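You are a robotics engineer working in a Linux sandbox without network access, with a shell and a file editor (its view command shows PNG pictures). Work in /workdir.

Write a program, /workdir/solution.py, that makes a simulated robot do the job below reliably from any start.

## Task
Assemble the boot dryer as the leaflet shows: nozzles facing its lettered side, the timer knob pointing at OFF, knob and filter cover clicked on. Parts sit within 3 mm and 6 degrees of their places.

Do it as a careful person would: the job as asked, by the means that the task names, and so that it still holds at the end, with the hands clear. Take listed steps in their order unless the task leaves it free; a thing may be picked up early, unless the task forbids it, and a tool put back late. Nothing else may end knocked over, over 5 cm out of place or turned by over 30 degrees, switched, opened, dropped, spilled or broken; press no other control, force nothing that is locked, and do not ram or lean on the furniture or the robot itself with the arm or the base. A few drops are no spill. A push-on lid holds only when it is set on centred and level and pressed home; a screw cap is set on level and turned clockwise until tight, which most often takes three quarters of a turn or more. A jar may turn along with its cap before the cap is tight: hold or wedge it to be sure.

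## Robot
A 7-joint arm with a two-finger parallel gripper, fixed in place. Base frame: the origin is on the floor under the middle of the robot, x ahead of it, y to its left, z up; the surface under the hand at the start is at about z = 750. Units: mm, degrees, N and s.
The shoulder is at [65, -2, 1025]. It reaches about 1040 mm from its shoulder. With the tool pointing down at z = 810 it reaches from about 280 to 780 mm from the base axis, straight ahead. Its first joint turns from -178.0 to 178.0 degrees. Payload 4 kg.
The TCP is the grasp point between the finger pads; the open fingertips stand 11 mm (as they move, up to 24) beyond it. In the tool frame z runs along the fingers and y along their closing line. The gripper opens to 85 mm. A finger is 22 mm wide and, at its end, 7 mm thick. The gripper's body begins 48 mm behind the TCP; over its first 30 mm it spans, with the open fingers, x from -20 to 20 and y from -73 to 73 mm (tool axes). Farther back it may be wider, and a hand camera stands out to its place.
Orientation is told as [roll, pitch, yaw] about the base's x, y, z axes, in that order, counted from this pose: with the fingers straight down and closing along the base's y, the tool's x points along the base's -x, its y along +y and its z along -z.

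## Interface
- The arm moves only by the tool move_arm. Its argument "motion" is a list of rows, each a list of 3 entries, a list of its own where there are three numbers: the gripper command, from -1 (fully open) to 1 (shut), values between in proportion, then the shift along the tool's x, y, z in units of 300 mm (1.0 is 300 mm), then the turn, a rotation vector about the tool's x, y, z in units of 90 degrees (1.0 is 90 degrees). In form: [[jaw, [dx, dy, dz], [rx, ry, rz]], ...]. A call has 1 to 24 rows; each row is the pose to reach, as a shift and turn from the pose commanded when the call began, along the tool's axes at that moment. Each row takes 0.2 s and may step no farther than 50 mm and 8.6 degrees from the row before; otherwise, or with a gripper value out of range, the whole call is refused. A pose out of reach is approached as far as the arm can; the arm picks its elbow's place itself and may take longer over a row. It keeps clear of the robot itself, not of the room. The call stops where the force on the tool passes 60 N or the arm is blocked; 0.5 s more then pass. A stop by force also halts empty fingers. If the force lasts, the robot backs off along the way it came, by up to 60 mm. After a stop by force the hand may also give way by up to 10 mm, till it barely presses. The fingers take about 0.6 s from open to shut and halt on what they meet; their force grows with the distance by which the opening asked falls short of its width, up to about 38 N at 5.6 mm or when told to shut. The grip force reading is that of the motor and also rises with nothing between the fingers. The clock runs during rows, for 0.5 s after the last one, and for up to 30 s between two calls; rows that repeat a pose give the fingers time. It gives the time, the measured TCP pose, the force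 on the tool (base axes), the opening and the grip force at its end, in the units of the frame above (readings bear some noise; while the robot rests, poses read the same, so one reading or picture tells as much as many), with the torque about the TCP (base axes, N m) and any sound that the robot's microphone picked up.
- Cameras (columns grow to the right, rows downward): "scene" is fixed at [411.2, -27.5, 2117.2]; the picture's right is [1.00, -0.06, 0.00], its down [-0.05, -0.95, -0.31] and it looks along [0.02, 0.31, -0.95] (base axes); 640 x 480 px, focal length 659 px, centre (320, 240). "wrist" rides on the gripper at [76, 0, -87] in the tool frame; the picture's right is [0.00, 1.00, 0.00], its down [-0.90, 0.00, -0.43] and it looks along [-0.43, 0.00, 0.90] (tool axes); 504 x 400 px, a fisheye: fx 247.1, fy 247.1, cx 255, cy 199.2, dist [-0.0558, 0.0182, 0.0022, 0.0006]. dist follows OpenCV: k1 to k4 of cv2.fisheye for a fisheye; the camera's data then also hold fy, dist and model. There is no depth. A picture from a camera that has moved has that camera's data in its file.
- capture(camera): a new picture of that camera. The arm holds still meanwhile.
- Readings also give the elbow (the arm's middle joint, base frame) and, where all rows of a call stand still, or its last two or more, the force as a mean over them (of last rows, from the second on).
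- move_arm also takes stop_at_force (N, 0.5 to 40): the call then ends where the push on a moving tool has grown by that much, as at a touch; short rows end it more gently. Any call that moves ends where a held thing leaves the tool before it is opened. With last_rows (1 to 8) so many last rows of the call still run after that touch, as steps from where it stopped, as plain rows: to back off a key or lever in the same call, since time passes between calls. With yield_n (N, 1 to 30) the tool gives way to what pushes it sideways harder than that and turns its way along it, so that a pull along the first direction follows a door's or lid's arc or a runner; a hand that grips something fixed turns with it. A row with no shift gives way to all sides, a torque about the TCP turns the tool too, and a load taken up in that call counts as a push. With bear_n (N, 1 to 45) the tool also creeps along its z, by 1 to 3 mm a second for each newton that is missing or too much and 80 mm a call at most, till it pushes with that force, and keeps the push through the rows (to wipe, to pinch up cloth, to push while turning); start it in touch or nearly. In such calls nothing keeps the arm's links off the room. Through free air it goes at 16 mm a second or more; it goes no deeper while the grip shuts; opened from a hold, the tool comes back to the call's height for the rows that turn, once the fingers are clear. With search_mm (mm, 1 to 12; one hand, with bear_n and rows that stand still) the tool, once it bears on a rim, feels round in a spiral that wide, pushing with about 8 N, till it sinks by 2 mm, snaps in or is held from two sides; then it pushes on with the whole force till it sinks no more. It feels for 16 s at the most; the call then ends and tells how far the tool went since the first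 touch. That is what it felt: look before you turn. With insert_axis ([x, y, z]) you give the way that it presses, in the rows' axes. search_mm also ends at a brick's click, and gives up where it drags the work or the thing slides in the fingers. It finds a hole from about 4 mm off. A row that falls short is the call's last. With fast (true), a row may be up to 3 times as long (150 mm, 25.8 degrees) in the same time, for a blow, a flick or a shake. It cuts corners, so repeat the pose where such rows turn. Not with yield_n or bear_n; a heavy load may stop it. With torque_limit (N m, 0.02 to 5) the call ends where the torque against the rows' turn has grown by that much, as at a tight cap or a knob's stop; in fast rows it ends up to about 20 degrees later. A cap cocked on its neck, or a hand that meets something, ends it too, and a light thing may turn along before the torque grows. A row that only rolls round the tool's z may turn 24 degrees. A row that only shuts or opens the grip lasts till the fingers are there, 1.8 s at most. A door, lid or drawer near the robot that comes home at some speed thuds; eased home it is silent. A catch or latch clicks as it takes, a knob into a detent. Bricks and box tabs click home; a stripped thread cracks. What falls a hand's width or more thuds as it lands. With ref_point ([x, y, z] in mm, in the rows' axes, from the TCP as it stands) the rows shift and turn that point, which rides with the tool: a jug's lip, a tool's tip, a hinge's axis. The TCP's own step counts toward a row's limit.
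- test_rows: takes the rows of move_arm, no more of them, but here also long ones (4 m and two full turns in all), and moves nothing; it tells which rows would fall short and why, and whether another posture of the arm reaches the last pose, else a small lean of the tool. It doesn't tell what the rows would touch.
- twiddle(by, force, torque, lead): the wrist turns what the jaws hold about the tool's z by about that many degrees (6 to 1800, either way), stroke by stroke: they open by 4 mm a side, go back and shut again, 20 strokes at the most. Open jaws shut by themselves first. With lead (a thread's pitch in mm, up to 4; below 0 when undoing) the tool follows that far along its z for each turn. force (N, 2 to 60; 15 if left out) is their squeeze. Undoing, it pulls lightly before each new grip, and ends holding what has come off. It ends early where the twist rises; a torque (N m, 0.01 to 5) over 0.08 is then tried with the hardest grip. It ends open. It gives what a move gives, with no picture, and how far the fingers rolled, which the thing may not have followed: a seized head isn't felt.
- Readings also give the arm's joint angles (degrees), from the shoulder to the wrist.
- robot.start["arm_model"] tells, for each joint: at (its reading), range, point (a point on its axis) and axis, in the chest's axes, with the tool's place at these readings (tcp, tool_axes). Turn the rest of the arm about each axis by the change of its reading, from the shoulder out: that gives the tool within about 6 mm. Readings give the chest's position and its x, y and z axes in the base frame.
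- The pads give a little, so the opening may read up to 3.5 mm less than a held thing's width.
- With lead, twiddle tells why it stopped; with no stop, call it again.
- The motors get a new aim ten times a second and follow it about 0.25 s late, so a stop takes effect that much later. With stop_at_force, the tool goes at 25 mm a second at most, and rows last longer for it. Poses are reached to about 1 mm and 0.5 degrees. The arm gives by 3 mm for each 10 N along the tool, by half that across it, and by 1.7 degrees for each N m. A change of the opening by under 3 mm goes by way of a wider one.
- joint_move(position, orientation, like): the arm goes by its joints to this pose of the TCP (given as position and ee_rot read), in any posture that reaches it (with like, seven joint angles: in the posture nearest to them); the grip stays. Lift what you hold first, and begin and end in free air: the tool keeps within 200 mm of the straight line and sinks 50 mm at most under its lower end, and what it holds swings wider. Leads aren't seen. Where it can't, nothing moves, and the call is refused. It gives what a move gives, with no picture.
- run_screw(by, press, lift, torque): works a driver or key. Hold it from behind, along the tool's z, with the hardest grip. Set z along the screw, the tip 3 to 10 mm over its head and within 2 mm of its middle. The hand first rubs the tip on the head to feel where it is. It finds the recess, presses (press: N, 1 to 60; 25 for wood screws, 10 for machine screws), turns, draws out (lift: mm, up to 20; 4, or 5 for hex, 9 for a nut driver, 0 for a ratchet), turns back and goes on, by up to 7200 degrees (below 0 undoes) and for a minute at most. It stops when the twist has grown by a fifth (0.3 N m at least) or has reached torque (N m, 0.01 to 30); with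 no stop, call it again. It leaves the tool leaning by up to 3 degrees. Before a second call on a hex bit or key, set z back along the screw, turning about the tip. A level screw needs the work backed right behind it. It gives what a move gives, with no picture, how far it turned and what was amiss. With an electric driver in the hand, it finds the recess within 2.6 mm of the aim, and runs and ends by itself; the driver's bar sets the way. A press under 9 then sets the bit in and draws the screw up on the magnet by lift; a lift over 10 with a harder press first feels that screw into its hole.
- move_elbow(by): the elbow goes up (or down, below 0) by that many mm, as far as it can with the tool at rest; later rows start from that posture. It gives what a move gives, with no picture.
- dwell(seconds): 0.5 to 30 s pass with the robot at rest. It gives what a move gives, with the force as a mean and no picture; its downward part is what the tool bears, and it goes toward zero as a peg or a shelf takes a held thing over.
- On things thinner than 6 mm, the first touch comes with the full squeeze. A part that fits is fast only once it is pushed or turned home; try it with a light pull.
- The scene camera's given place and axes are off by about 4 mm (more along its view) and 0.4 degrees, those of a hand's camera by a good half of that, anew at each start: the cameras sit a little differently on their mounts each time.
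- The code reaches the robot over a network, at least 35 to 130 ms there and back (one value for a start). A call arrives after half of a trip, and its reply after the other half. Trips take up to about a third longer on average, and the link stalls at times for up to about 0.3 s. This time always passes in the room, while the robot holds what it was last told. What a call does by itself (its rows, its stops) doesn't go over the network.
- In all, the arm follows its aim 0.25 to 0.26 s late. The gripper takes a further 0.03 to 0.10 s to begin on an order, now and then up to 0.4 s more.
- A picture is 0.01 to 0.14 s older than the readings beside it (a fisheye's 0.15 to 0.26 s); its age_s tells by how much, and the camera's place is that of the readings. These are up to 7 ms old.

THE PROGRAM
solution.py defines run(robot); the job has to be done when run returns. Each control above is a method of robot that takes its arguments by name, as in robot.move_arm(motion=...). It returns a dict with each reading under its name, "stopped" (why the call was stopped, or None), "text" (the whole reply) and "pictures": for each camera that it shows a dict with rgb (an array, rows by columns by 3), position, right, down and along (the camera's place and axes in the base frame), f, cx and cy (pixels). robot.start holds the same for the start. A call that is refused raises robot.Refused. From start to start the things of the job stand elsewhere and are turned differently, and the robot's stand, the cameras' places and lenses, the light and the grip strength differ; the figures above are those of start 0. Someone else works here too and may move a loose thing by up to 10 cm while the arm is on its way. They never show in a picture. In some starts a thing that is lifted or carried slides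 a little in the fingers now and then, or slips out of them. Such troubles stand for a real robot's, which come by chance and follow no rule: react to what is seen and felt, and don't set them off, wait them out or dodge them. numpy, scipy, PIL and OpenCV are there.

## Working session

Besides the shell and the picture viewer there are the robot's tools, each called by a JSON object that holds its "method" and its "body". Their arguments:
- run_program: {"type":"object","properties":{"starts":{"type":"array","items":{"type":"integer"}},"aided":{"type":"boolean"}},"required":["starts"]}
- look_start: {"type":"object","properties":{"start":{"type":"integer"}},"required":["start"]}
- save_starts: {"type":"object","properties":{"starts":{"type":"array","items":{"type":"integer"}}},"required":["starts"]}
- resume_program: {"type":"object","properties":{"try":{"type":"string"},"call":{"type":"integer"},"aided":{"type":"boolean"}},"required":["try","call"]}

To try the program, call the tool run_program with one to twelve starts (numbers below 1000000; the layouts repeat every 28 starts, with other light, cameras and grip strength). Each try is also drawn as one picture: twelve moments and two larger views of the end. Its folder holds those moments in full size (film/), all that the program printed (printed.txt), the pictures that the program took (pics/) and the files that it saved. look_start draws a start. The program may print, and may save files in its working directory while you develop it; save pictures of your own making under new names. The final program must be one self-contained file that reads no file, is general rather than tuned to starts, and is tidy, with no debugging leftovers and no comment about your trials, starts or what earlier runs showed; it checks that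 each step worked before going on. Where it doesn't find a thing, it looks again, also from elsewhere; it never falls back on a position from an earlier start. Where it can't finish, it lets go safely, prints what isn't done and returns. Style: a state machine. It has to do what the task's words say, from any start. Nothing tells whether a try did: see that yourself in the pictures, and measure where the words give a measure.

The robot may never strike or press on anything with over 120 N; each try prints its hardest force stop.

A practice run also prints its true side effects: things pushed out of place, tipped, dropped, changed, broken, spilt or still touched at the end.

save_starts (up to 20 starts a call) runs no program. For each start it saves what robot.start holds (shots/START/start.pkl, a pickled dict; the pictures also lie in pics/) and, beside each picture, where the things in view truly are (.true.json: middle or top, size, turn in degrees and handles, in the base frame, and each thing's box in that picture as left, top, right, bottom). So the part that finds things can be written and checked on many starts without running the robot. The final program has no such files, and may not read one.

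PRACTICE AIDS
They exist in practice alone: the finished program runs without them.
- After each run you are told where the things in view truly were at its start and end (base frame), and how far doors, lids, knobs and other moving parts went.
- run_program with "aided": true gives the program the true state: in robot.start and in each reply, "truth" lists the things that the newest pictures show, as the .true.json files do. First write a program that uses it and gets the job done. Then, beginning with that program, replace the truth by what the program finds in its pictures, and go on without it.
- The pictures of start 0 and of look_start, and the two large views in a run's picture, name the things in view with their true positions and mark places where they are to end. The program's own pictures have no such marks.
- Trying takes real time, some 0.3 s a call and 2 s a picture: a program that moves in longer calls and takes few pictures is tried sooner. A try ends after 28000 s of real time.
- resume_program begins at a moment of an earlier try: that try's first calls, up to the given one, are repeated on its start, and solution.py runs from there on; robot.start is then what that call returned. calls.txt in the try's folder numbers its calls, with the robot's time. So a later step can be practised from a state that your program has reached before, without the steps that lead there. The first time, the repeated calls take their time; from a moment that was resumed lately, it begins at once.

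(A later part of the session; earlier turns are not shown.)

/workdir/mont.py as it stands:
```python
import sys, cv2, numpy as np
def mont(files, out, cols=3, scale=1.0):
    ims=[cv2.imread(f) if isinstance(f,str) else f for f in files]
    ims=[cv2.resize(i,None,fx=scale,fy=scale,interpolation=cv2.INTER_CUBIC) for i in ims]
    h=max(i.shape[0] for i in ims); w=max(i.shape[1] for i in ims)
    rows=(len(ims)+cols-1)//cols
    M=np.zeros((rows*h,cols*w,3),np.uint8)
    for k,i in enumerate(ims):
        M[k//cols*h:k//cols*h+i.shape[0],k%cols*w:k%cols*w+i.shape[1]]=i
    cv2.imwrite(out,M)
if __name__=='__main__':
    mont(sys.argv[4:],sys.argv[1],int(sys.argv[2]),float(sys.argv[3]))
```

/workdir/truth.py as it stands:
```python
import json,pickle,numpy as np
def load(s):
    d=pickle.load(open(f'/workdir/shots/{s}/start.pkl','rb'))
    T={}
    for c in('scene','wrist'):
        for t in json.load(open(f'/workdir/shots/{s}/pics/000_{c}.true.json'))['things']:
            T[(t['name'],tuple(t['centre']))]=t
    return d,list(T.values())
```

```bash
cd /workdir; cat > explore_lib.py <<'E'
import numpy as np, pickle, time
from scipy.spatial.transform import Rotation as Rot
R0=np.diag([-1.,1,-1])
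def pose_of(r):
    return np.array(r['position'],float), Rot.from_euler('xyz',r['ee_rot'],degrees=True).as_matrix()@R0
def orient(yaw,lean=0):
    # lean>0: fingers point outward along heading yaw
    return Rot.from_euler('z',yaw,degrees=True).as_matrix()@Rot.from_euler('y',-lean,degrees=True).as_matrix()@R0
def euler(R):
    return Rot.from_matrix(R@R0).as_euler('xyz',degrees=True).tolist()
class Arm:
    def __init__(s,robot):
        s.r=robot; s.last=robot.start; s.p,s.R=pose_of(s.last); s.jaw=-1.0
    def go(s,p,R=None,jaw=None,step=45,turn=8,hold=0,**kw):
        p=np.array(p,float); R=s.R if R is None else R
        if jaw is not None: s.jaw=jaw
        while True:
            d=s.R.T@(p-s.p); w=Rot.from_matrix(s.R.T@R).as_rotvec(degrees=True)
            n=max(1,int(np.ceil(max(np.linalg.norm(d)/step,np.linalg.norm(w)/turn))))
            m=min(n,24-hold)
            rows=[[s.jaw,(d*k/n/300).tolist(),(w*k/n/90).tolist()] for k in range(1,m+1)]
            rows+=[rows[-1]]*hold
            s.last=s.r.move_arm(motion=rows,**kw)
            s.p=s.p+s.R@(d*m/n); s.R=s.R@Rot.from_rotvec(w*m/n,degrees=True).as_matrix()
            pm,Rm=pose_of(s.last)
            if s.last['stopped'] or np.linalg.norm(pm-s.p)>5:
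                print('STOP',s.last['stopped'],np.round(pm-s.p,1)); s.p,s.R=pm,Rm; return s.last
            if m==n: return s.last
    def jump(s,p,R,**kw):
        s.last=s.r.joint_move(position=list(map(float,p)),orientation=euler(R),**kw); s.p,s.R=np.array(p,float),R
        return s.last
E
cat explore_lib.py > solution.py; cat >> solution.py <<'E'
def run(robot):
    a=Arm(robot)
    print(robot.start.keys()); print(robot.start.get('truth'))
    def look(target,yaw,lean,dist):
        R=orient(yaw,lean)
        # camera axis aimed a little off so that the target is clear of the fingers
        cam=np.array([76,0,-87.]); ax=np.array([-0.15,0,0.99])
        p=np.array(target)-R@(cam+ax*dist)
        r=a.go(p,R)
        print(r['text'], list(r['pictures'].keys()), np.round(pose_of(r)[0]-a.p,2))
        return r
    t=time.time()
    r=look([438,453,824],45,0,260)
    print(r['truth'])
    r=look([438,453,824],45,0,180)
    r=look([438+28,453+22,810],45,0,130)
    a.go(a.p+[0,0,100])
    r=look([236,317,769],45,0,135)
    r=look([286,412,784],45,0,175)
    r=look([421,186,774],20,0,135)
    a.go(a.p+[0,0,100])
    r=look([516,101,800],10,0,180)
    r=look([317,317,816],10,0,150)
    r=robot.capture(camera='wrist'); print(r['text'])
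    print(robot.test_rows(motion=[[-1,[-3,0,0],[0,0,0]]]))
    print(time.time()-t)
E
```

```text
(no output)
```

{"method": "run_program", "body": {"starts": [0], "aided": true}}

```text
start 0: the program ran to its end; ended at 17 s after 12 calls; force stops 0; side effects: none; picture: runs/004_start0/film.png
truly, at the start (base frame, mm): boot dryer base middle [438.0, 453.0, 787.0], turned 128.0 degrees; grey air tube middle [250.0, 680.0, 798.0], turned 147.0 degrees; orange nozzle middle [159.0, 489.0, 792.0], turned -135.0 degrees; grey air tube middle [720.0, 314.0, 798.0], turned -25.0 degrees; orange nozzle middle [516.0, 101.0, 792.0], turned 133.0 degrees; grey air tube middle [260.0, 517.0, 798.0], turned -61.0 degrees; teal extension tube middle [103.0, 455.0, 783.0], turned -38.0 degrees; orange nozzle middle [198.0, 619.0, 792.0], turned -129.0 degrees; grey air tube middle [618.0, 363.0, 798.0], turned -145.0 degrees; teal extension tube middle [317.0, 317.0, 783.0], turned 34.0 degrees; orange nozzle middle [544.0, 180.0, 792.0], turned -146.0 degrees; black odour filter middle [286.0, 412.0, 767.0], turned -24.0 degrees; blue filter cover middle [421.0, 186.0, 762.0], turned -1.0 degrees; red timer knob middle [236.0, 317.0, 759.0], turned -126.0 degrees
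truly, at the end (base frame, mm): boot dryer base middle [438.0, 453.0, 787.0], turned 128.0 degrees; grey air tube middle [250.0, 680.0, 798.0], turned 147.0 degrees; orange nozzle middle [159.0, 489.0, 792.0], turned -135.0 degrees; grey air tube middle [720.0, 314.0, 798.0], turned -25.0 degrees; orange nozzle middle [516.0, 101.0, 792.0], turned 133.0 degrees; grey air tube middle [260.0, 517.0, 798.0], turned -61.0 degrees; teal extension tube middle [103.0, 455.0, 783.0], turned -38.0 degrees; orange nozzle middle [198.0, 619.0, 792.0], turned -129.0 degrees; grey air tube middle [618.0, 363.0, 798.0], turned -145.0 degrees; teal extension tube middle [302.0, 308.0, 783.0], turned 46.0 degrees; orange nozzle middle [544.0, 180.0, 792.0], turned -146.0 degrees; black odour filter middle [286.0, 412.0, 767.0], turned -24.0 degrees; blue filter cover middle [421.0, 186.0, 762.0], turned -1.0 degrees; red timer knob middle [236.0, 317.0, 759.0], turned -126.0 degrees; leaflet middle [615.0, 657.0, 883.0], turned -40.0 degrees
s end (1 is at the shoulder); short by 596.0 mm and 0.0 degrees; no clear posture reaches the last pose from here)', 'would fall short': 'row 1 (row 1: joint 4 at its end (1 is at the shoulder); short by 596.0 mm and 0.0 degrees; no clear posture reaches the last pose from here)', 'truth': [{'name': 'boot dryer base', 'centre': [438.0, 453.0, 787.0], 'size': [230.0, 150.0, 74.0], 'yaw': 128.0, 'tilt': 0, 'foot_top_z': [750.0, 824.0]}, {'name': 'grey air tube', 'centre': [250.0, 680.0, 798.0], 'size': [38.0, 38.0, 96.0], 'yaw': 147.0, 'tilt': 0, 'foot_top_z': [750.0, 846.0]}, {'name': 'orange nozzle', 'centre': [159.0, 489.0, 792.0], 'size': [42.0, 57.0, 83.0], 'yaw': -135.0, 'tilt': 0, 'foot_top_z': [750.0, 833.0]}, {'name': 'grey air tube', 'centre':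 [720.0, 314.0, 798.0], 'size': [38.0, 38.0, 96.0], 'yaw': -25.0, 'tilt': 0, 'foot_top_z': [750.0, 846.0]}, {'name': 'orange nozzle', 'centre': [516.0, 101.0, 792.0], 'size': [42.0, 57.0, 83.0], 'yaw': 133.0, 'tilt': 0, 'foot_top_z': [750.0, 833.0]}, {'name': 'grey air tube', 'centre': [260.0, 517.0, 798.0], 'size': [38.0, 38.0, 96.0], 'yaw': -61.0, 'tilt': 0, 'foot_top_z': [750.0, 846.0]}, {'name': 'teal extension tube', 'centre': [103.0, 455.0, 783.0], 'size': [38.0, 38.0, 66.0], 'yaw': -38.0, 'tilt': 0, 'foot_top_z': [750.0, 816.0]}, {'name': 'orange nozzle', 'centre': [198.0, 619.0, 792.0], 'size': [42.0, 57.0, 83.0], 'yaw': -129.0, 'tilt': 0, 'foot_top_z': [750.0, 833.0]}, {'name': 'grey air tube', 'centre': [618.0, 363.0, 798.0], 'size': [38.0, 38.0, 96.0], 'yaw': -145.0, 'tilt': 0, 'foot_top_z': [750.0, 846.0]}, {'name': 'teal extension tube', 'centre': [302.0, 308.0, 783.0], 'size': [38.0, 38.0, 66.0], 'yaw': 46.0, 'tilt': 0, 'foot_top_z': [750.0, 816.0]}, {'name': 'orange nozzle', 'centre': [544.0, 180.0, 792.0], 'size': [42.0, 57.0, 83.0], 'yaw': -146.0, 'tilt': 0, 'foot_top_z': [750.0, 833.0]}, {'name': 'black odour filter', 'centre': [286.0, 412.0, 767.0], 'size': [40.0, 40.0, 34.0], 'yaw': -24.0, 'tilt': 0, 'foot_top_z': [750.0, 784.0]}, {'name': 'blue filter cover', 'centre': [421.0, 186.0, 762.0], 'size': [57.0, 57.0, 24.0], 'yaw': -1.0, 'tilt': 0, 'foot_top_z': [750.0, 774.0]}, {'name': 'red timer knob', 'centre': [236.0, 317.0, 759.0], 'size': [32.0, 32.0, 19.0], 'yaw': -126.0, 'tilt': 0, 'foot_top_z': [750.0, 769.0]}, {'name': 'leaflet', 'centre': [615.0, 657.0, 883.0], 'size': [420.0, 193.0, 265.0], 'yaw': -40.0, 'tilt': 0, 'foot_top_z': [750.0, 1015.0]}], 'pictures': {}}
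15.537721633911133
```

```bash
cd /workdir/runs/004_start0; ls . pics film; cat calls.txt; cut -c1-400 printed.txt | head -70
```

```text
.:
calls.txt
film
film.png
pics
printed.txt
solution.py

film:
00_0s.png
01_0s.png
02_6s.png
03_6s.png
04_6s.png
05_6s.png
06_12s.png
07_12s.png
08_12s.png
09_12s.png
10_17s.png
11_17s.png

pics:
000_scene.json
000_scene.png
000_wrist.json
000_wrist.png
013_wrist.json
013_wrist.png
1 2.6 s move_arm
2 4.3 s move_arm
3 5.5 s move_arm
4 6.7 s move_arm
5 9.1 s move_arm
6 10.4 s move_arm
7 12.4 s move_arm
8 13.6 s move_arm
9 15.0 s move_arm
10 17.1 s move_arm
11 17.2 s capture
12 17.3 s test_rows
dict_keys(['stopped', 'text', 'clock', 'position', 'ee_rot', 'wrist_force', 'wrist_torque', 'width', 'gripper_force', 'joint angles', 'elbow', 'chest position', 'chest axes', 'truth', 'pictures', 'arm_model'])
[{'name': 'boot dryer base', 'centre': [438.0, 453.0, 787.0], 'size': [230.0, 150.0, 74.0], 'yaw': 128.0, 'tilt': 0, 'foot_top_z': [750.0, 824.0]}, {'name': 'grey air tube', 'centre': [250.0, 680.0, 798.0], 'size': [38.0, 38.0, 96.0], 'yaw': 147.0, 'tilt': 0, 'foot_top_z': [750.0, 846.0]}, {'name': 'orange nozzle', 'centre': [159.0, 489.0, 792.0], 'size': [42.0, 57.0, 83.0], 'yaw': -135.0, 'tilt':
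clock: 2.6
position: [464.8, 481.2, 995.9]
ee_rot: [-0.2, 0.1, 44.8]
wrist_force: [-0.5, -0.5, -0.2]
wrist_torque: [0.02, 0.0, -0.03]
width: 85.3
gripper_force: 0.0
joint angles: [50.0, 48.5, 0.2, 41.1, 0.0, 90.5, 175.0]
elbow: [267.7, 235.6, 1305.3]
joints allow a turn about the tool's z of: [360.0, 0.0]
chest position: [0.0, -0.1, 1024.8]
chest axes: [[1.0, 0.0, 0.0], [0.0, 1.0, 0.0], [0.0, 0.0, 1.0]] [] [0.64 2.04 1.5 ]
[{'name': 'boot dryer base', 'centre': [438.0, 453.0, 787.0], 'size': [230.0, 150.0, 74.0], 'yaw': 128.0, 'tilt': 0, 'foot_top_z': [750.0, 824.0]}, {'name': 'grey air tube', 'centre': [250.0, 680.0, 798.0], 'size': [38.0, 38.0, 96.0], 'yaw': 147.0, 'tilt': 0, 'foot_top_z': [750.0, 846.0]}, {'name': 'orange nozzle', 'centre': [159.0, 489.0, 792.0], 'size': [42.0, 57.0, 83.0], 'yaw': -135.0, 'tilt':
clock: 4.3
position: [472.1, 489.2, 915.3]
ee_rot: [-0.2, 0.2, 44.8]
wrist_force: [-0.5, -0.4, -0.3]
wrist_torque: [0.0, 0.02, 0.03]
width: 85.3
gripper_force: 0.0
joint angles: [49.6, 52.1, -0.8, 48.7, 0.8, 79.4, 174.6]
elbow: [279.4, 246.3, 1285.5]
joints allow a turn about the tool's z of: [360.0, 0.0]
chest position: [0.0, -0.1, 1024.8]
chest axes: [[1.0, 0.0, 0.0], [0.0, 1.0, 0.0], [0.0, 0.0, 1.0]] [] [-0.55  1.55  0.1 ]
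clock: 5.5
position: [505.0, 515.9, 849.7]
ee_rot: [-0.2, 0.3, 44.8]
wrist_force: [-0.4, 0.3, -0.7]
wrist_torque: [-0.03, 0.0, -0.02]
width: 85.3
gripper_force: 0.0
joint angles: [48.8, 62.7, -1.3, 38.0, 1.3, 79.5, 175.2]
elbow: [309.7, 277.4, 1215.3]
joints allow a turn about the tool's z of: [360.0, 0.0]
chest position: [0.0, -0.1, 1024.8]
chest axes: [[1.0, 0.0, 0.0], [0.0, 1.0, 0.0], [0.0, 0.0, 1.0]] [] [-0.95  0.95 -2.  ]
STOP None [2.  2.4 6.4]
clock: 9.1
position: [277.4, 358.8, 822.0]
ee_rot: [-0.5, -0.7, 45.2]
wrist_force: [1.4, 2.7, 10.5]
wrist_torque: [-0.26, -0.25, 0.1]
width: 84.9
gripper_force: 0.1
joint angles: [45.6, 34.1, -19.4, 109.6, 18.4, 38.8, 148.9]
elbow: [227.7, 162.3, 1373.1]
joints allow a turn about the tool's z of: [360.0, -70.0]
chest position: [-0.1, -0.2, 1024.8]
chest axes: [[1.0, 0.0, 0.0001], [0.0, 1.0, 0.0001], [-0.0001, -0.0001, 1.0]] [] [0. 0. 0.]
STOP None [-2.9 -2.3 -8.4]
clock: 10.4
position: [318.3, 444.9, 861.9]
ee_rot: [0.4, 0.8, 45.0]
wrist_force: [0.6, 0.4, 0.4]
wrist_torque: [-0.03, 0.02, 0.0]
width: 85.5
gripper_force: 0.1
joint angles: [46.3, 40.8, -22.1, 86.3, 16.3, 56.7, 152.3]
elbow: [250.4, 195.0, 1346.2]
joints allow a turn about the tool's z of: [360.0, -50.0]
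chest position: [0.0, -0.1, 1024.8]
chest axes: [[1.0, 0.0, 0.0], [0.0, 1.0, 0.0], [0.0, 0.0, 1.0]] [] [0. 0. 0.]
clock: 12.4
position: [475.0, 203.9, 824.2]
ee_rot: [0.5, 0.0, 19.8]
wrist_force: [-0.3, -0.4, 0.2]
wrist_torque: [0.0, 0.0, 0.03]
```

```bash
cd /workdir; cat explore_lib.py > solution.py; cat >> solution.py <<'E'
def run(robot):
    a=Arm(robot)
    def look(target,yaw,lean,dist,off=-0.15):
        R=orient(yaw,lean)
        cam=np.array([76,0,-87.]); ax=np.array([off,0,0.99])
        p=np.array(target)-R@(cam+ax*dist)
        if a.p[2]<930: a.go([a.p[0],a.p[1],930])
        a.go([p[0],p[1],max(p[2],930)],R)
        r=a.go(p,R,hold=3)
        print(np.round(p),np.round(pose_of(r)[0]-a.p,2),r['joint angles'])
        r=robot.capture(camera='wrist')
        print('   ',np.round(pose_of(r)[0]-a.p,2),r['clock'])
        return r
    t=time.time()
    r=look([438,453,824],30,0,260)
    r=look([438,453,824],30,0,180)
    r=look([438+28,453+22,810],30,0,135)
    r=look([236,317,769],-30,0,125)
    r=look([421,186,774],20,0,135)
    r=look([516,101,800],10,0,180)
    r=look([317,317,816],10,0,150)
    r=look([618,363,846],10,0,130)
    r=look([286,412,784],-40,0,175)
    r=look([516,101,790],-30,45,170,-0.3)
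    r=look([618,363,790],0,45,190,-0.3)
    r=look([615,657,900],50,40,220,-0.3)
    r=look([421,186,760],0,40,150,-0.3)
    print(time.time()-t)
E
```

```text
(no output)
```

{"method": "run_program", "body": {"starts": [0]}}

```text
start 0: the program crashed; ended at 3 s after 3 calls; force stops 0; side effects: none; picture: runs/005_start0/film.png
truly, at the start (base frame, mm): boot dryer base middle [438.0, 453.0, 787.0], turned 128.0 degrees; grey air tube middle [250.0, 680.0, 798.0], turned 147.0 degrees; orange nozzle middle [159.0, 489.0, 792.0], turned -135.0 degrees; grey air tube middle [720.0, 314.0, 798.0], turned -25.0 degrees; orange nozzle middle [516.0, 101.0, 792.0], turned 133.0 degrees; grey air tube middle [260.0, 517.0, 798.0], turned -61.0 degrees; teal extension tube middle [103.0, 455.0, 783.0], turned -38.0 degrees; orange nozzle middle [198.0, 619.0, 792.0], turned -129.0 degrees; grey air tube middle [618.0, 363.0, 798.0], turned -145.0 degrees; teal extension tube middle [317.0, 317.0, 783.0], turned 34.0 degrees; orange nozzle middle [544.0, 180.0, 792.0], turned -146.0 degrees; black odour filter middle [286.0, 412.0, 767.0], turned -24.0 degrees; blue filter cover middle [421.0, 186.0, 762.0], turned -1.0 degrees; red timer knob middle [236.0, 317.0, 759.0], turned -126.0 degrees
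truly, at the end (base frame, mm): boot dryer base middle [438.0, 453.0, 787.0], turned 128.0 degrees; grey air tube middle [250.0, 680.0, 798.0], turned 147.0 degrees; orange nozzle middle [159.0, 489.0, 792.0], turned -135.0 degrees; grey air tube middle [720.0, 314.0, 798.0], turned -25.0 degrees; orange nozzle middle [516.0, 101.0, 792.0], turned 133.0 degrees; grey air tube middle [260.0, 517.0, 798.0], turned -61.0 degrees; teal extension tube middle [103.0, 455.0, 783.0], turned -38.0 degrees; orange nozzle middle [198.0, 619.0, 792.0], turned -129.0 degrees; grey air tube middle [618.0, 363.0, 798.0], turned -145.0 degrees; teal extension tube middle [317.0, 317.0, 783.0], turned 34.0 degrees; orange nozzle middle [544.0, 180.0, 792.0], turned -146.0 degrees; black odour filter middle [286.0, 412.0, 767.0], turned -24.0 degrees; blue filter cover middle [421.0, 186.0, 762.0], turned -1.0 degrees; red timer knob middle [236.0, 317.0, 759.0], turned -126.0 degrees; leaflet middle [615.0, 657.0, 883.0], turned -40.0 degrees
[470. 472. 994.] [1.66 1.3  0.6 ] [50.8, 48.0, 5.7, 42.3, -4.2, 89.9, 162.8]
Traceback (most recent call last):
  File "solution.py", line 46, in run
    r=look([438,453,824],30,0,260)
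  File "solution.py", line 43, in look
    print('   ',np.round(pose_of(r)[0]-a.p,2),r['clock'])
                         ~~~~~~~^^^
  File "solution.py", line 5, in pose_of
    return np.array(r['position'],float), Rot.from_euler('xyz',r['ee_rot'],degrees=True).as_matrix()@R0
                    ~^^^^^^^^^^^^
KeyError: 'position'
```

```bash
cd /workdir; sed -i "s/print('   ',np.round(pose_of(r)\[0\]-a.p,2),r\['clock'\])/print('   ',r['text'],list(r))/" solution.py
```

```text
(no output)
```

{"method": "run_program", "body": {"starts": [0], "aided": true}}

```text
start 0: the program ran to its end; ended at 59 s after 49 calls; force stops 0; side effects: none; picture: runs/006_start0/film.png
truly, at the start (base frame, mm): boot dryer base middle [438.0, 453.0, 787.0], turned 128.0 degrees; grey air tube middle [250.0, 680.0, 798.0], turned 147.0 degrees; orange nozzle middle [159.0, 489.0, 792.0], turned -135.0 degrees; grey air tube middle [720.0, 314.0, 798.0], turned -25.0 degrees; orange nozzle middle [516.0, 101.0, 792.0], turned 133.0 degrees; grey air tube middle [260.0, 517.0, 798.0], turned -61.0 degrees; teal extension tube middle [103.0, 455.0, 783.0], turned -38.0 degrees; orange nozzle middle [198.0, 619.0, 792.0], turned -129.0 degrees; grey air tube middle [618.0, 363.0, 798.0], turned -145.0 degrees; teal extension tube middle [317.0, 317.0, 783.0], turned 34.0 degrees; orange nozzle middle [544.0, 180.0, 792.0], turned -146.0 degrees; black odour filter middle [286.0, 412.0, 767.0], turned -24.0 degrees; blue filter cover middle [421.0, 186.0, 762.0], turned -1.0 degrees; red timer knob middle [236.0, 317.0, 759.0], turned -126.0 degrees
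truly, at the end (base frame, mm): boot dryer base middle [438.0, 453.0, 787.0], turned 128.0 degrees; grey air tube middle [250.0, 680.0, 798.0], turned 147.0 degrees; orange nozzle middle [159.0, 489.0, 792.0], turned -135.0 degrees; grey air tube middle [720.0, 314.0, 798.0], turned -25.0 degrees; orange nozzle middle [516.0, 101.0, 792.0], turned 133.0 degrees; grey air tube middle [260.0, 517.0, 798.0], turned -61.0 degrees; teal extension tube middle [103.0, 455.0, 783.0], turned -38.0 degrees; orange nozzle middle [198.0, 619.0, 792.0], turned -129.0 degrees; grey air tube middle [618.0, 363.0, 798.0], turned -145.0 degrees; teal extension tube middle [315.0, 313.0, 783.0], turned 34.0 degrees; orange nozzle middle [544.0, 180.0, 792.0], turned -146.0 degrees; black odour filter middle [286.0, 412.0, 767.0], turned -24.0 degrees; blue filter cover middle [421.0, 186.0, 762.0], turned -1.0 degrees; red timer knob middle [236.0, 317.0, 759.0], turned -126.0 degrees
[470. 472. 994.] [1.66 1.3  0.6 ] [50.8, 48.0, 5.7, 42.3, -4.2, 89.9, 162.8]
    taken ['stopped', 'text', 'taken', 'truth', 'pictures']
[480. 478. 915.] [ 0.16  0.9  -0.3 ] [51.0, 51.4, 6.3, 50.1, -5.0, 78.8, 163.7]
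    taken ['stopped', 'text', 'taken', 'truth', 'pictures']
[514. 503. 857.] [-1.18  0.73  0.05] [49.4, 61.3, 4.9, 39.8, -4.3, 79.2, 163.6]
    taken ['stopped', 'text', 'taken', 'truth', 'pictures']
STOP None [ 5.   9.  14.5]
[286. 288. 806.] [0. 0. 0.] [59.3, 27.7, 10.7, 121.2, -12.1, 28.9, 110.9]
    taken ['stopped', 'text', 'taken', 'truth', 'pictures']
STOP None [ -2.2  -1.6 -15.8]
[473. 205. 821.] [ 0.11 -3.17  1.55] [17.5, 37.3, -12.7, 100.9, 11.3, 43.3, 163.8]
    taken ['stopped', 'text', 'taken', 'truth', 'pictures']
[564. 110. 891.] [-0.86 -2.41  0.2 ] [-0.3, 37.9, -20.5, 85.1, 14.6, 59.7, 166.3]
    taken ['stopped', 'text', 'taken', 'truth', 'pictures']
[370. 326. 878.] [-1.69 -1.49  1.2 ] [30.5, 32.0, -23.7, 99.8, 15.9, 51.6, 129.0]
    taken ['stopped', 'text', 'taken', 'truth', 'pictures']
STOP None [-12.7  -5.8   0. ]
[674. 373. 888.] [-1.04 -0.11 -0.9 ] [31.0, 75.8, -11.8, 2.1, 11.7, 101.6, 158.5]
    taken ['stopped', 'text', 'taken', 'truth', 'pictures']
STOP None [ -1.   -0.1 -43. ]
[324. 380. 870.] [ 0.19 -2.62  1.25] [50.3, 31.8, -6.3, 98.4, 3.7, 49.9, 81.9]
    taken ['stopped', 'text', 'taken', 'truth', 'pictures']
STOP None [ 2.1 -4.4  1.8]
[482. 121. 865.] [0. 0. 0.] [71.9, 36.0, 39.1, 129.8, 76.8, 20.6, 34.9]
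    taken ['stopped', 'text', 'taken', 'truth', 'pictures']
[560. 363. 875.] [-0.25  2.1  -3.02] [68.1, 42.2, 24.1, 103.5, 67.8, 20.5, 64.8]
    taken ['stopped', 'text', 'taken', 'truth', 'pictures']
[ 566.  598. 1007.] [-3.98  1.14 -2.03] [28.9, 51.0, -49.5, 63.7, 57.7, 44.3, 147.2]
    taken ['stopped', 'text', 'taken', 'truth', 'pictures']
[405. 186. 827.] [-3.02  1.8  -1.14] [32.8, 37.0, -27.2, 144.9, 116.0, 53.5, 13.2]
    taken ['stopped', 'text', 'taken', 'truth', 'pictures']
60.54437446594238
```

```bash
cd /workdir; P=runs/006_start0/pics; ls $P/*.png | tr '\n' ' '; F=($(ls $P/*_wrist.png | tail -n +2)); python3 mont.py v/a.png 2 1.9 ${F[@]:0:4}; python3 mont.py v/b.png 2 1.9 ${F[@]:4:4};  python3 mont.py v/c.png 2 1.9 ${F[@]:9:4}
```

```text
runs/006_start0/pics/000_scene.png runs/006_start0/pics/000_wrist.png runs/006_start0/pics/003_wrist.png runs/006_start0/pics/007_wrist.png runs/006_start0/pics/011_wrist.png runs/006_start0/pics/016_wrist.png runs/006_start0/pics/021_wrist.png runs/006_start0/pics/026_wrist.png runs/006_start0/pics/030_wrist.png runs/006_start0/pics/036_wrist.png runs/006_start0/pics/041_wrist.png runs/006_start0/pics/045_wrist.png runs/006_start0/pics/050_wrist.png runs/006_start0/pics/055_wrist.png runs/006_start0/pics/059_wrist.png 
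```

View /workdir/v/a.png

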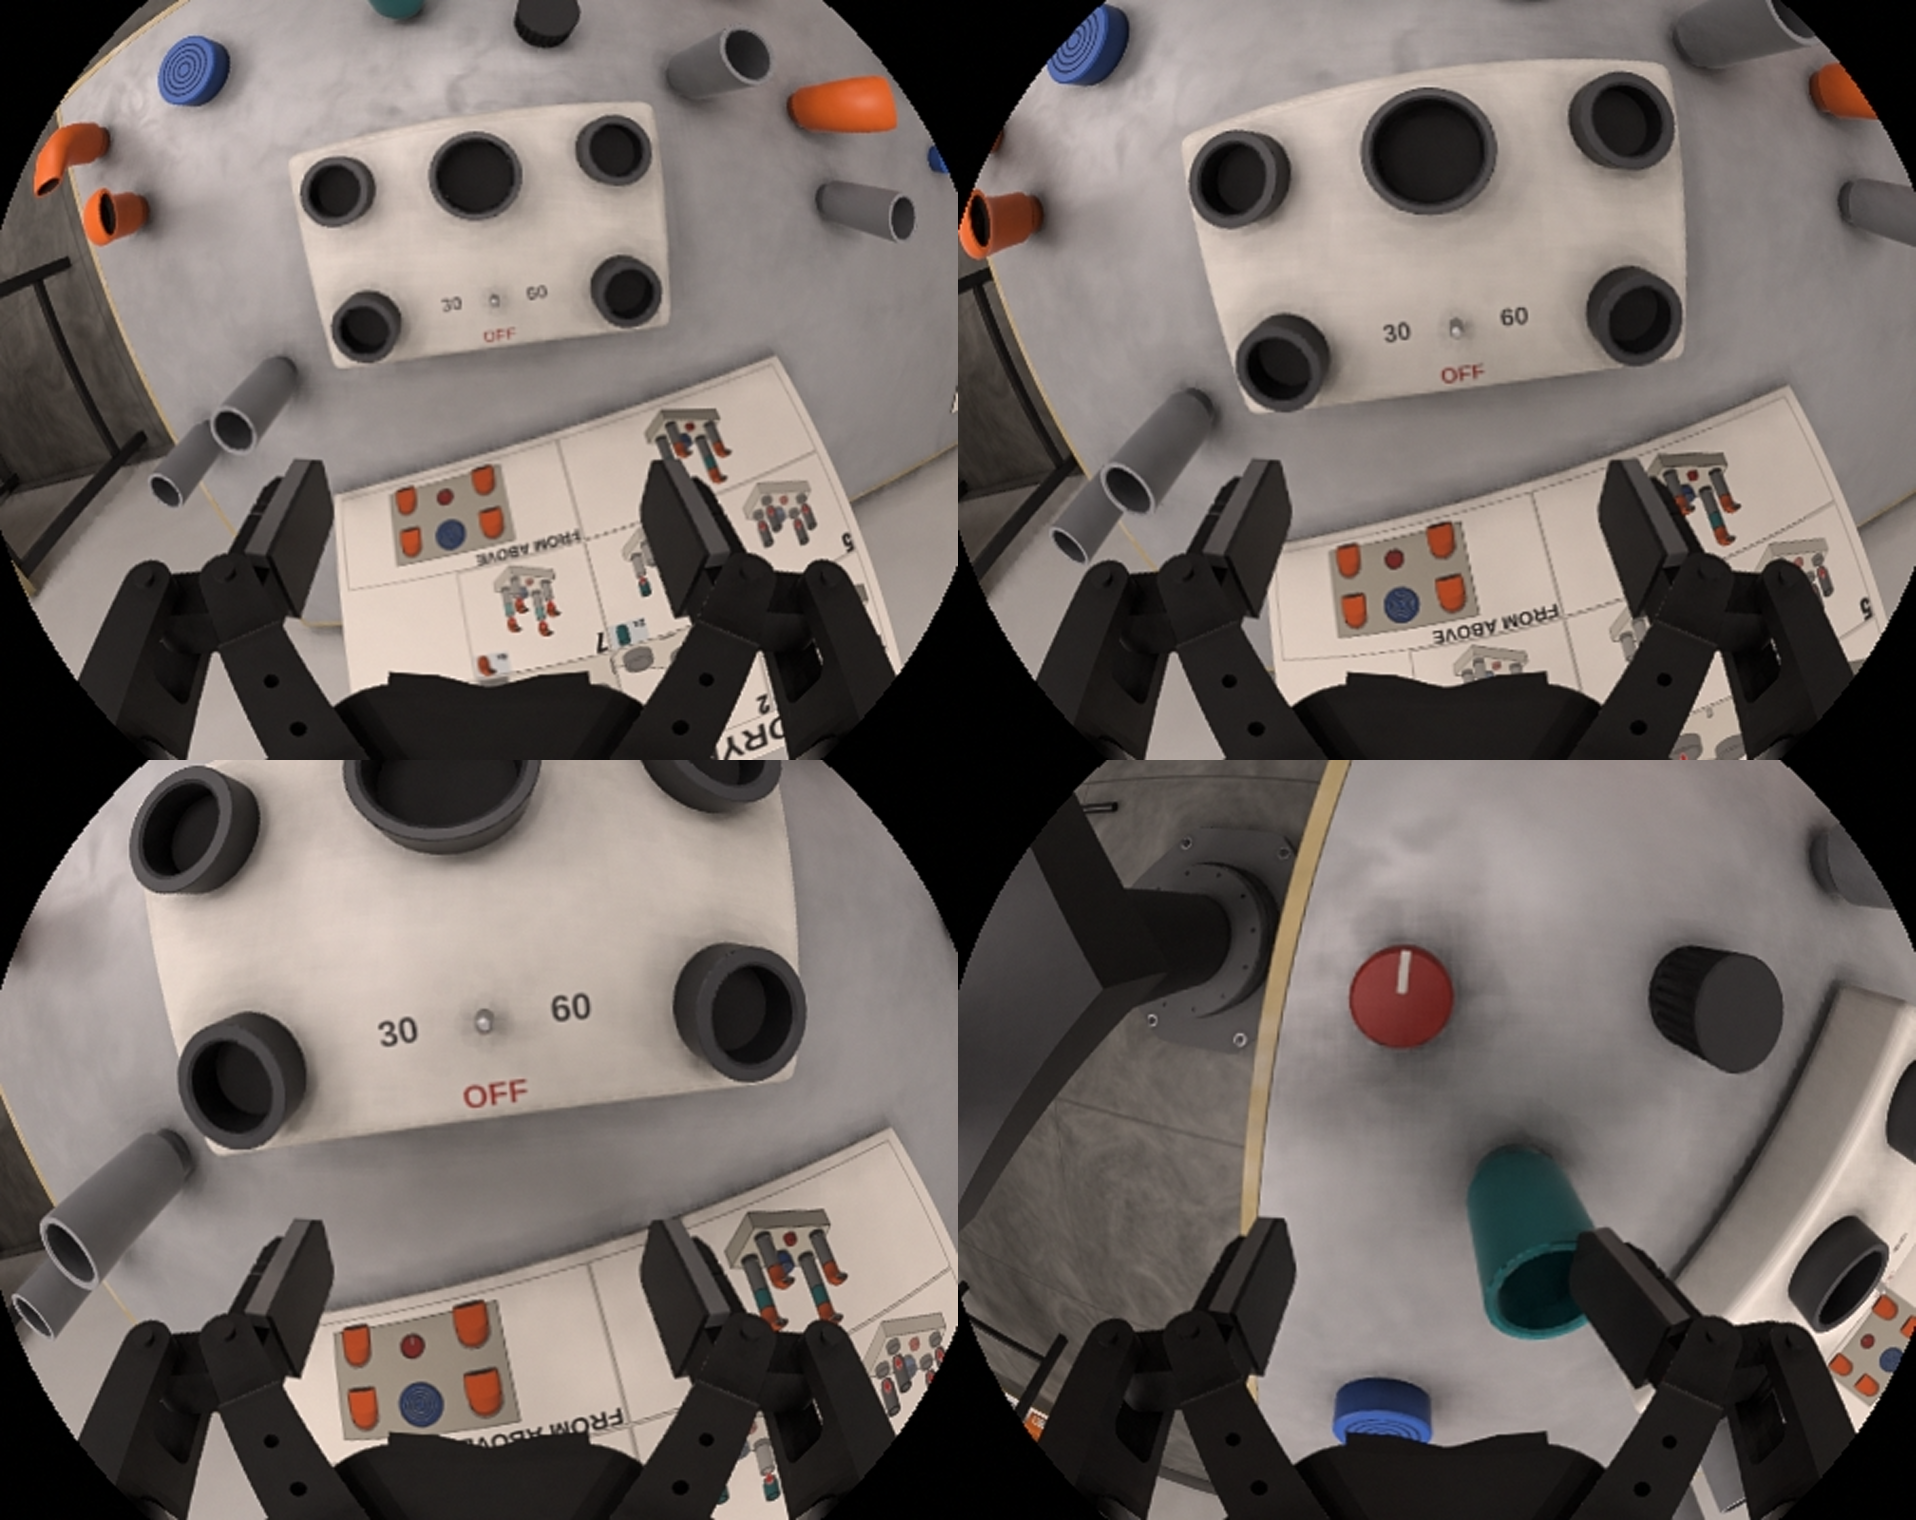

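View /workdir/v/c.png

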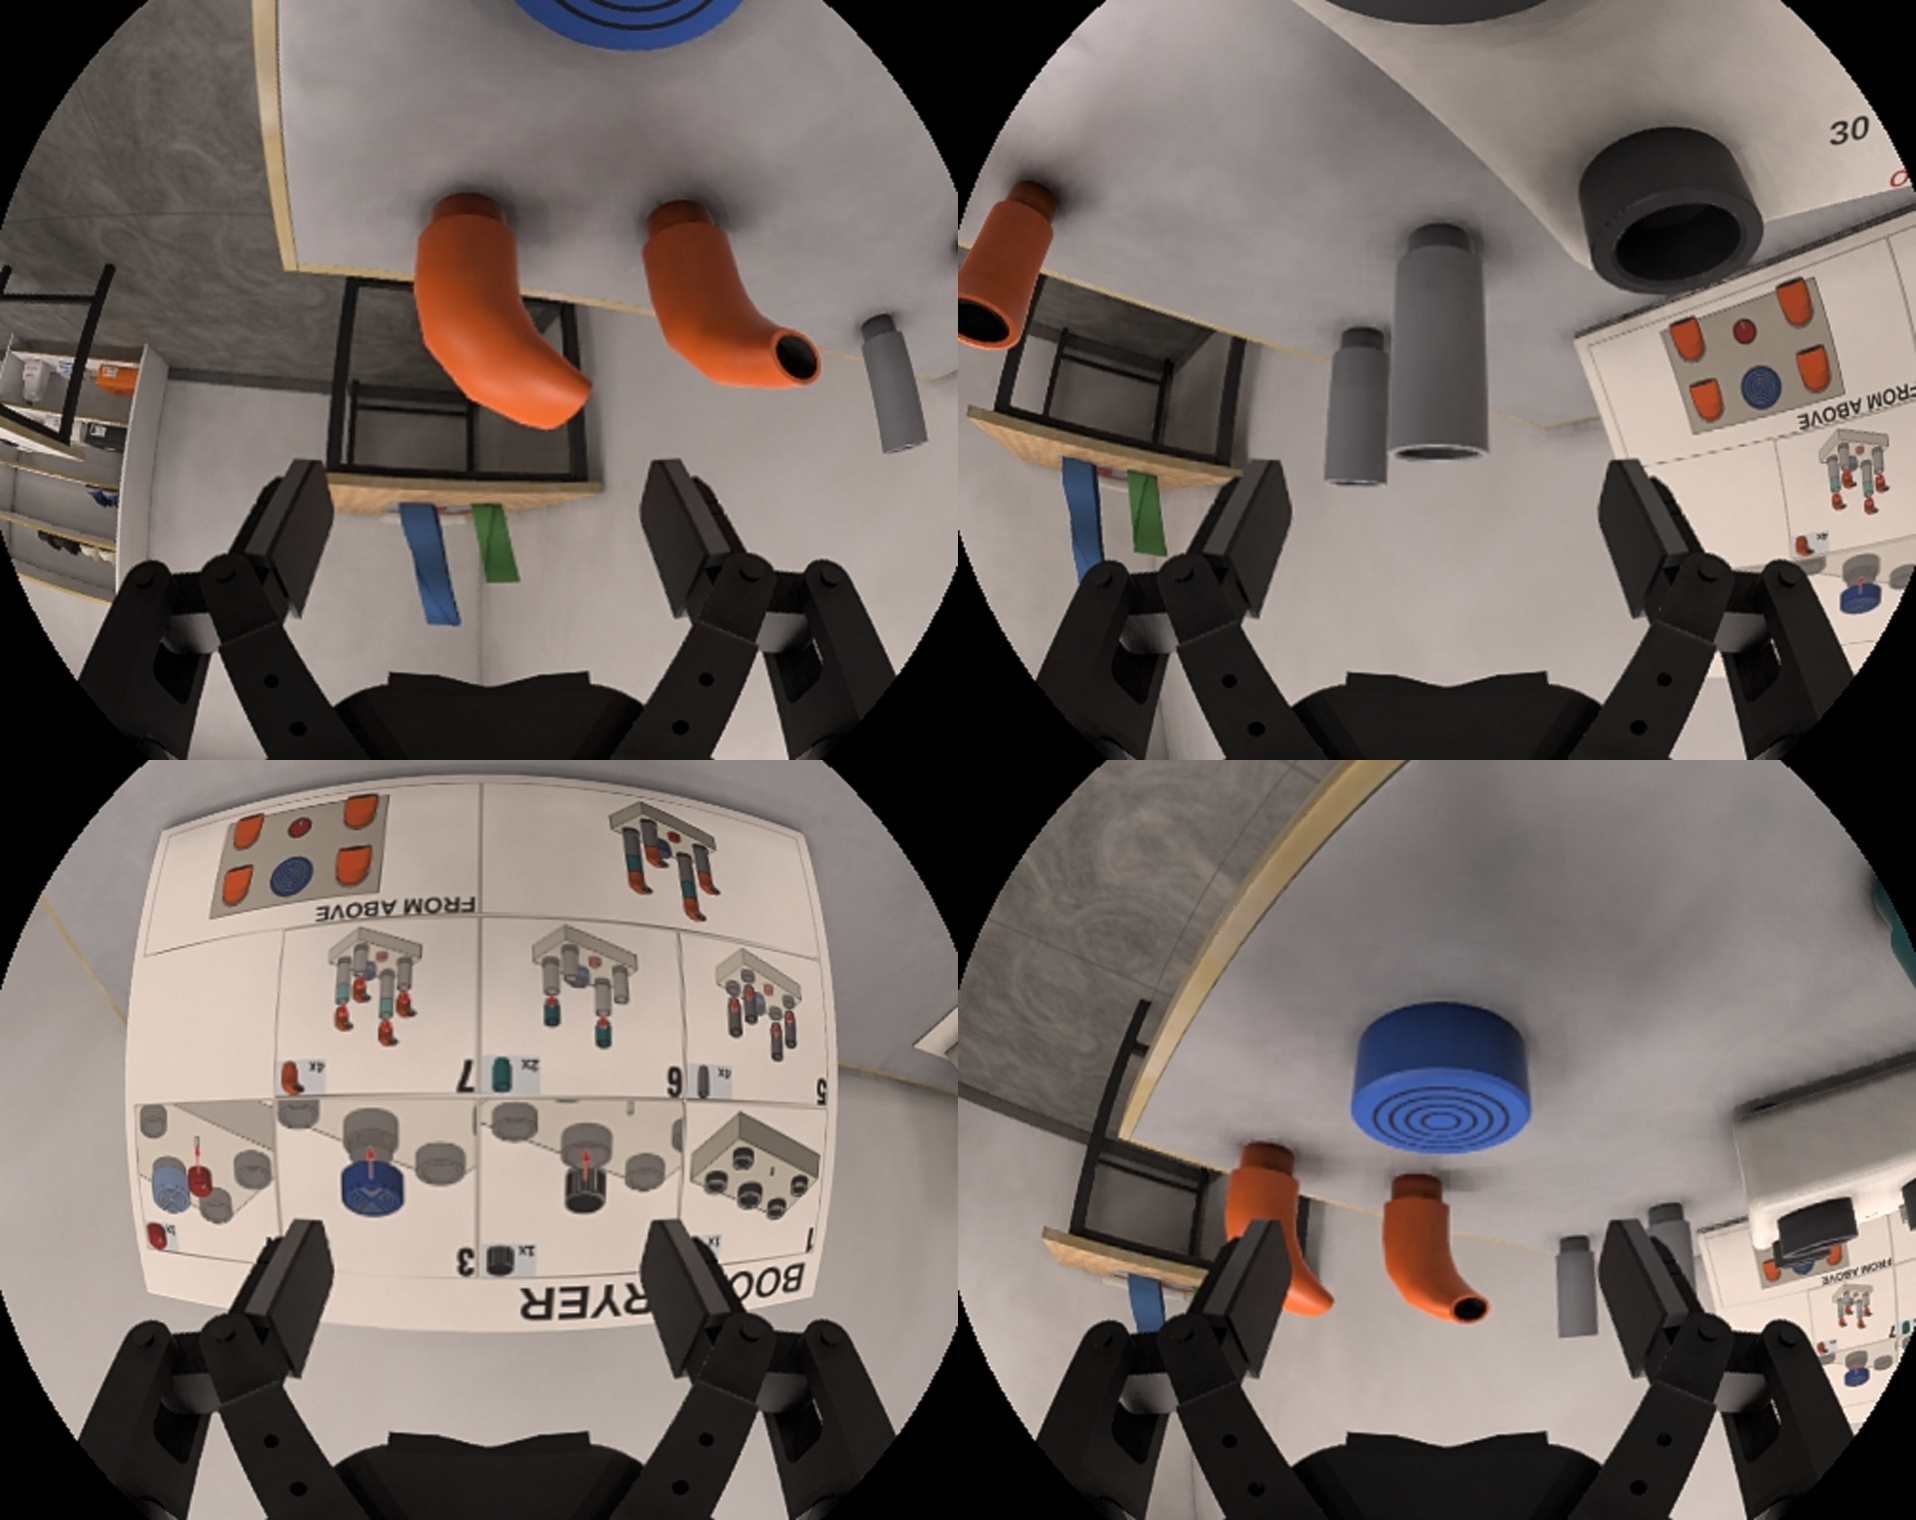

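```bash
cd /workdir
cat explore_lib.py > solution.py; cat >> solution.py <<'E'
def run(robot):
    a=Arm(robot)
    log=[]
    def shot(tag):
        c=robot.capture(camera='wrist')
        log.append(dict(tag=tag,pic=c['pictures']['wrist'],read={k:v for k,v in a.last.items() if k not in('pictures',)},truth=c['truth']))
        pickle.dump(log,open('data_a.pkl','wb'))
    def look(tag,target,yaw,lean,dist,off=-0.25):
        R=orient(yaw,lean)
        cam=np.array([76,0,-87.]); ax=np.array([off,0,0.97])
        p=np.array(target)-R@(cam+ax*dist)
        if a.p[2]<950: a.go([a.p[0],a.p[1],950],hold=2)
        try:
            r=a.jump([p[0],p[1],max(p[2],950)],R,like=[np.degrees(np.arctan2(p[1],p[0]-60)),40,0,70,0,70,0])
        except robot.Refused as e:
            print('refused',tag,e); return
        e0=np.round(pose_of(r)[0]-a.p,2)
        r=a.go(p,R,hold=3)
        e1=np.round(pose_of(r)[0]-a.p,2)
        r=a.go(a.p,hold=3)
        print(tag,np.round(p),e0,e1,np.round(pose_of(r)[0]-a.p,2),np.round(Rot.from_matrix(pose_of(r)[1]@R.T).as_rotvec(degrees=True),2),r['joint angles'],r['clock'])
        shot(tag)
    t=time.time()
    B=[438,453,810]
    for yaw,lean,d in[(225,0,260),(225,0,190),(135,0,200),(315,0,200),(90,0,230),(0,0,230),(225,-25,200),(30,20,220),(130,25,220),(320,25,220)]:
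        look('base',B,yaw,lean,d)
    for j in(-1,-.6,-.2,0.1,0.5,1):
        a.go(a.p,jaw=j,hold=4); print(j,a.last['width'],a.last['gripper_force']); shot('jaw')
    a.go(a.p,jaw=-1,hold=4)
    N=[516,101,800]
    for yaw,lean,d in[(190,0,180),(100,0,180),(280,0,180),(133,30,180),(313,30,180),(43,30,180),(223,-20,180)]:
        look('noz',N,yaw,lean,d)
    print(time.time()-t)
E
```

```text
(no output)
```

{"method": "run_program", "body": {"starts": [0], "aided": true}}

```text
start 0: the program ran to its end; ended at 200 s after 96 calls; force stops 0; side effects: none; picture: runs/007_start0/film.png
truly, at the start (base frame, mm): boot dryer base middle [438.0, 453.0, 787.0], turned 128.0 degrees; grey air tube middle [250.0, 680.0, 798.0], turned 147.0 degrees; orange nozzle middle [159.0, 489.0, 792.0], turned -135.0 degrees; grey air tube middle [720.0, 314.0, 798.0], turned -25.0 degrees; orange nozzle middle [516.0, 101.0, 792.0], turned 133.0 degrees; grey air tube middle [260.0, 517.0, 798.0], turned -61.0 degrees; teal extension tube middle [103.0, 455.0, 783.0], turned -38.0 degrees; orange nozzle middle [198.0, 619.0, 792.0], turned -129.0 degrees; grey air tube middle [618.0, 363.0, 798.0], turned -145.0 degrees; teal extension tube middle [317.0, 317.0, 783.0], turned 34.0 degrees; orange nozzle middle [544.0, 180.0, 792.0], turned -146.0 degrees; black odour filter middle [286.0, 412.0, 767.0], turned -24.0 degrees; blue filter cover middle [421.0, 186.0, 762.0], turned -1.0 degrees; red timer knob middle [236.0, 317.0, 759.0], turned -126.0 degrees
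truly, at the end (base frame, mm): boot dryer base middle [438.0, 453.0, 787.0], turned 128.0 degrees; grey air tube middle [250.0, 680.0, 798.0], turned 147.0 degrees; orange nozzle middle [159.0, 489.0, 792.0], turned -135.0 degrees; grey air tube middle [720.0, 314.0, 798.0], turned -25.0 degrees; orange nozzle middle [516.0, 101.0, 792.0], turned 133.0 degrees; grey air tube middle [260.0, 517.0, 798.0], turned -61.0 degrees; teal extension tube middle [103.0, 455.0, 783.0], turned -38.0 degrees; orange nozzle middle [198.0, 619.0, 792.0], turned -129.0 degrees; grey air tube middle [618.0, 363.0, 798.0], turned -145.0 degrees; teal extension tube middle [317.0, 317.0, 783.0], turned 34.0 degrees; orange nozzle middle [544.0, 180.0, 792.0], turned -146.0 degrees; black odour filter middle [286.0, 412.0, 767.0], turned -24.0 degrees; blue filter cover middle [421.0, 186.0, 762.0], turned -1.0 degrees; red timer knob middle [236.0, 317.0, 759.0], turned -126.0 degrees
, -0.7, 78.9, -4.8] 9.7
base [418. 433. 907.] [-0.15 -0.35  0.  ] [ 0.35 -0.85 -1.5 ] [ 0.35 -0.75 -1.3 ] [-0.14  0.14 -0.1 ] [50.5, 40.8, 0.6, 73.2, -0.4, 66.2, -5.0] 13.7
base [420. 471. 917.] [ 0.38  0.12 -0.1 ] [-0.82 -0.28 -1.3 ] [-0.82 -0.28 -1.1 ] [ 0.07  0.07 -0.1 ] [67.0, 46.3, 30.8, 65.1, -22.7, 74.2, -83.3] 22.5
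base [456. 435. 917.] [ 0.12 -0.02 -0.5 ] [-0.28 -0.32  0.2 ] [-0.28 -0.32  0.4 ] [ 0.07 -0.07  0.  ] [23.6, 56.1, -59.7, 64.1, 46.4, 82.2, 59.8] 34.6
base [438. 472. 946.] [-0.3 -0.1  0.3] [0.2 0.1 0.4] [0.2 0.1 0.4] [-0.2  0.1  0.1] [68.4, 48.7, 41.4, 58.0, -29.9, 82.8, -123.9] 48.7
base [456. 453. 946.] [ 0.3  0.3 -0.3] [ 0.  -0.5  0.2] [ 0.  -0.5  0.1] [ 0.   0.1 -0.1] [25.6, 59.0, -67.8, 56.6, 52.4, 90.8, 103.6] 65.0
base [389. 404. 896.] [ 0.04 -0.26 -0.1 ] [0.94 0.04 0.01] [1.04 0.14 0.11] [ 0.01 -0.13 -0.14] [35.4, 27.3, -23.6, 111.3, 40.2, 23.0, -44.0] 77.1
base [418. 441. 936.] [-0.05 -0.05 -0.1 ] [ 0.45 -0.25  0.14] [ 0.45 -0.25  0.14] [0.11 0.18 0.17] [18.6, 46.4, -66.6, 91.4, 63.9, 64.1, 109.7] 89.5
base [460. 427. 933.] [-0.1   0.24 -0.2 ] [-0.    0.14  0.17] [-0.    0.14  0.17] [-0.13  0.01  0.04] [52.9, 47.6, 39.7, 68.5, -51.8, 85.4, -60.4] 103.0
base [412. 475. 933.] [ 0.04 -0.3   0.3 ] [-0.26  0.2  -0.43] [-0.26  0.3  -0.43] [-0.07  0.06  0.06] [49.2, 54.2, -41.7, 58.1, 53.8, 92.8, 54.1] 113.6
-1 85.3 0.1
-0.6 68.1 0.0
-0.2 51.4 0.1
0.1 37.9 0.0
0.5 21.4 0.1
1 0.2 29.1
noz [485.  96. 888.] [ 0.13 -0.62  0.2 ] [-0.57  0.58  0.7 ] [-0.57  0.68  0.8 ] [ 0.1   0.02 -0.  ] [-2.6, 29.4, -21.8, 101.6, 13.4, 51.5, -15.1] 135.3
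noz [511. 132. 888.] [0.48 0.27 0.6 ] [-0.72  1.27 -0.3 ] [-0.62  1.27 -0.2 ] [-0.12  0.08 -0.  ] [41.8, 35.1, 39.7, 96.5, -25.6, 57.9, -73.3] 143.7
noz [521.  70. 888.] [-0.08 -0.17 -0.6 ] [-1.18 -0.07 -0.5 ] [-1.08 -0.07 -0.4 ] [-0.1  -0.02 -0.1 ] [-24.6, 43.5, -56.2, 95.1, 39.9, 63.5, 56.7] 155.8
noz [528.  89. 891.] [ 0.14 -0.1   0.3 ] [ 1.84  1.3  -1.46] [ 1.94  1.2  -1.36] [0.  0.  0.2] [6.3, 46.7, 16.7, 74.3, -30.4, 86.5, -29.9] 165.7
noz [504. 113. 891.] [ 0.06  0.3  -0.1 ] [ 0.86  0.7  -0.46] [ 0.86  0.7  -0.46] [-0.  -0.   0.2] [5.9, 35.2, -40.5, 109.1, 62.9, 62.1, 51.2] 175.5
noz [504.  89. 891.] [-0.6   0.06 -0.1 ] [ 0.3  -0.14  1.24] [ 0.3  -0.14  1.24] [ 0.13 -0.01 -0.15] [25.0, 23.4, 36.5, 125.0, -72.3, 38.2, -69.7] 188.1
noz [473.  61. 872.] [-0.18  0.   -0.6 ] [-0.78  0.2  -0.01] [-0.68  0.2   0.09] [-0.07 -0.06 -0.03] [-27.8, 25.1, -33.6, 122.3, 1.7, 21.1, 40.1] 199.9
165.22169184684753
```

```bash
cd /workdir; ls runs/007_start0; cp runs/007_start0/data_a.pkl . 2>/dev/null; ls; python3 - <<'E'
import pickle,cv2,numpy as np
from mont import mont
L=pickle.load(open('data_a.pkl','rb'))
from explore_lib import *
for l in L[:4]:
    p,R=pose_of(l['read']); c=l['pic']
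    print(np.round(R.T@(c['position']-p),2),np.round(R.T@c['right'],4),np.round(R.T@c['along'],4))
mont([l['pic']['rgb'][:,:,::-1].copy() for l in L if l['tag']=='noz']+[l['pic']['rgb'][:,:,::-1].copy() for l in L if l['tag']=='jaw'][1:],'v/a.png',4,1.0)
print([l['tag'] for l in L])
E
```

```text
calls.txt
data_a.pkl
film
film.png
pics
printed.txt
solution.py
data_a.pkl
explore_lib.py
mont.py
pics
runs
shots
solution.py
start0
truth.py
v
[ 76.49  -0.7  -87.37] [ 0.0013  1.     -0.001 ] [-0.4299  0.0015  0.9029]
[ 76.63  -0.7  -87.57] [ 1.6e-03  1.0e+00 -9.0e-04] [-0.4301  0.0015  0.9028]
[ 75.01  -0.91 -87.33] [4.0000e-04 1.0001e+00 4.0000e-04] [-4.298e-01 -2.000e-04  9.030e-01]
[ 76.51   1.14 -87.5 ] [ 7.e-04  1.e+00 -7.e-04] [-4.308e-01  8.000e-04  9.025e-01]
['base', 'base', 'base', 'base', 'base', 'base', 'base', 'base', 'base', 'base', 'jaw', 'jaw', 'jaw', 'jaw', 'jaw', 'jaw', 'noz', 'noz', 'noz', 'noz', 'noz', 'noz', 'noz']
```

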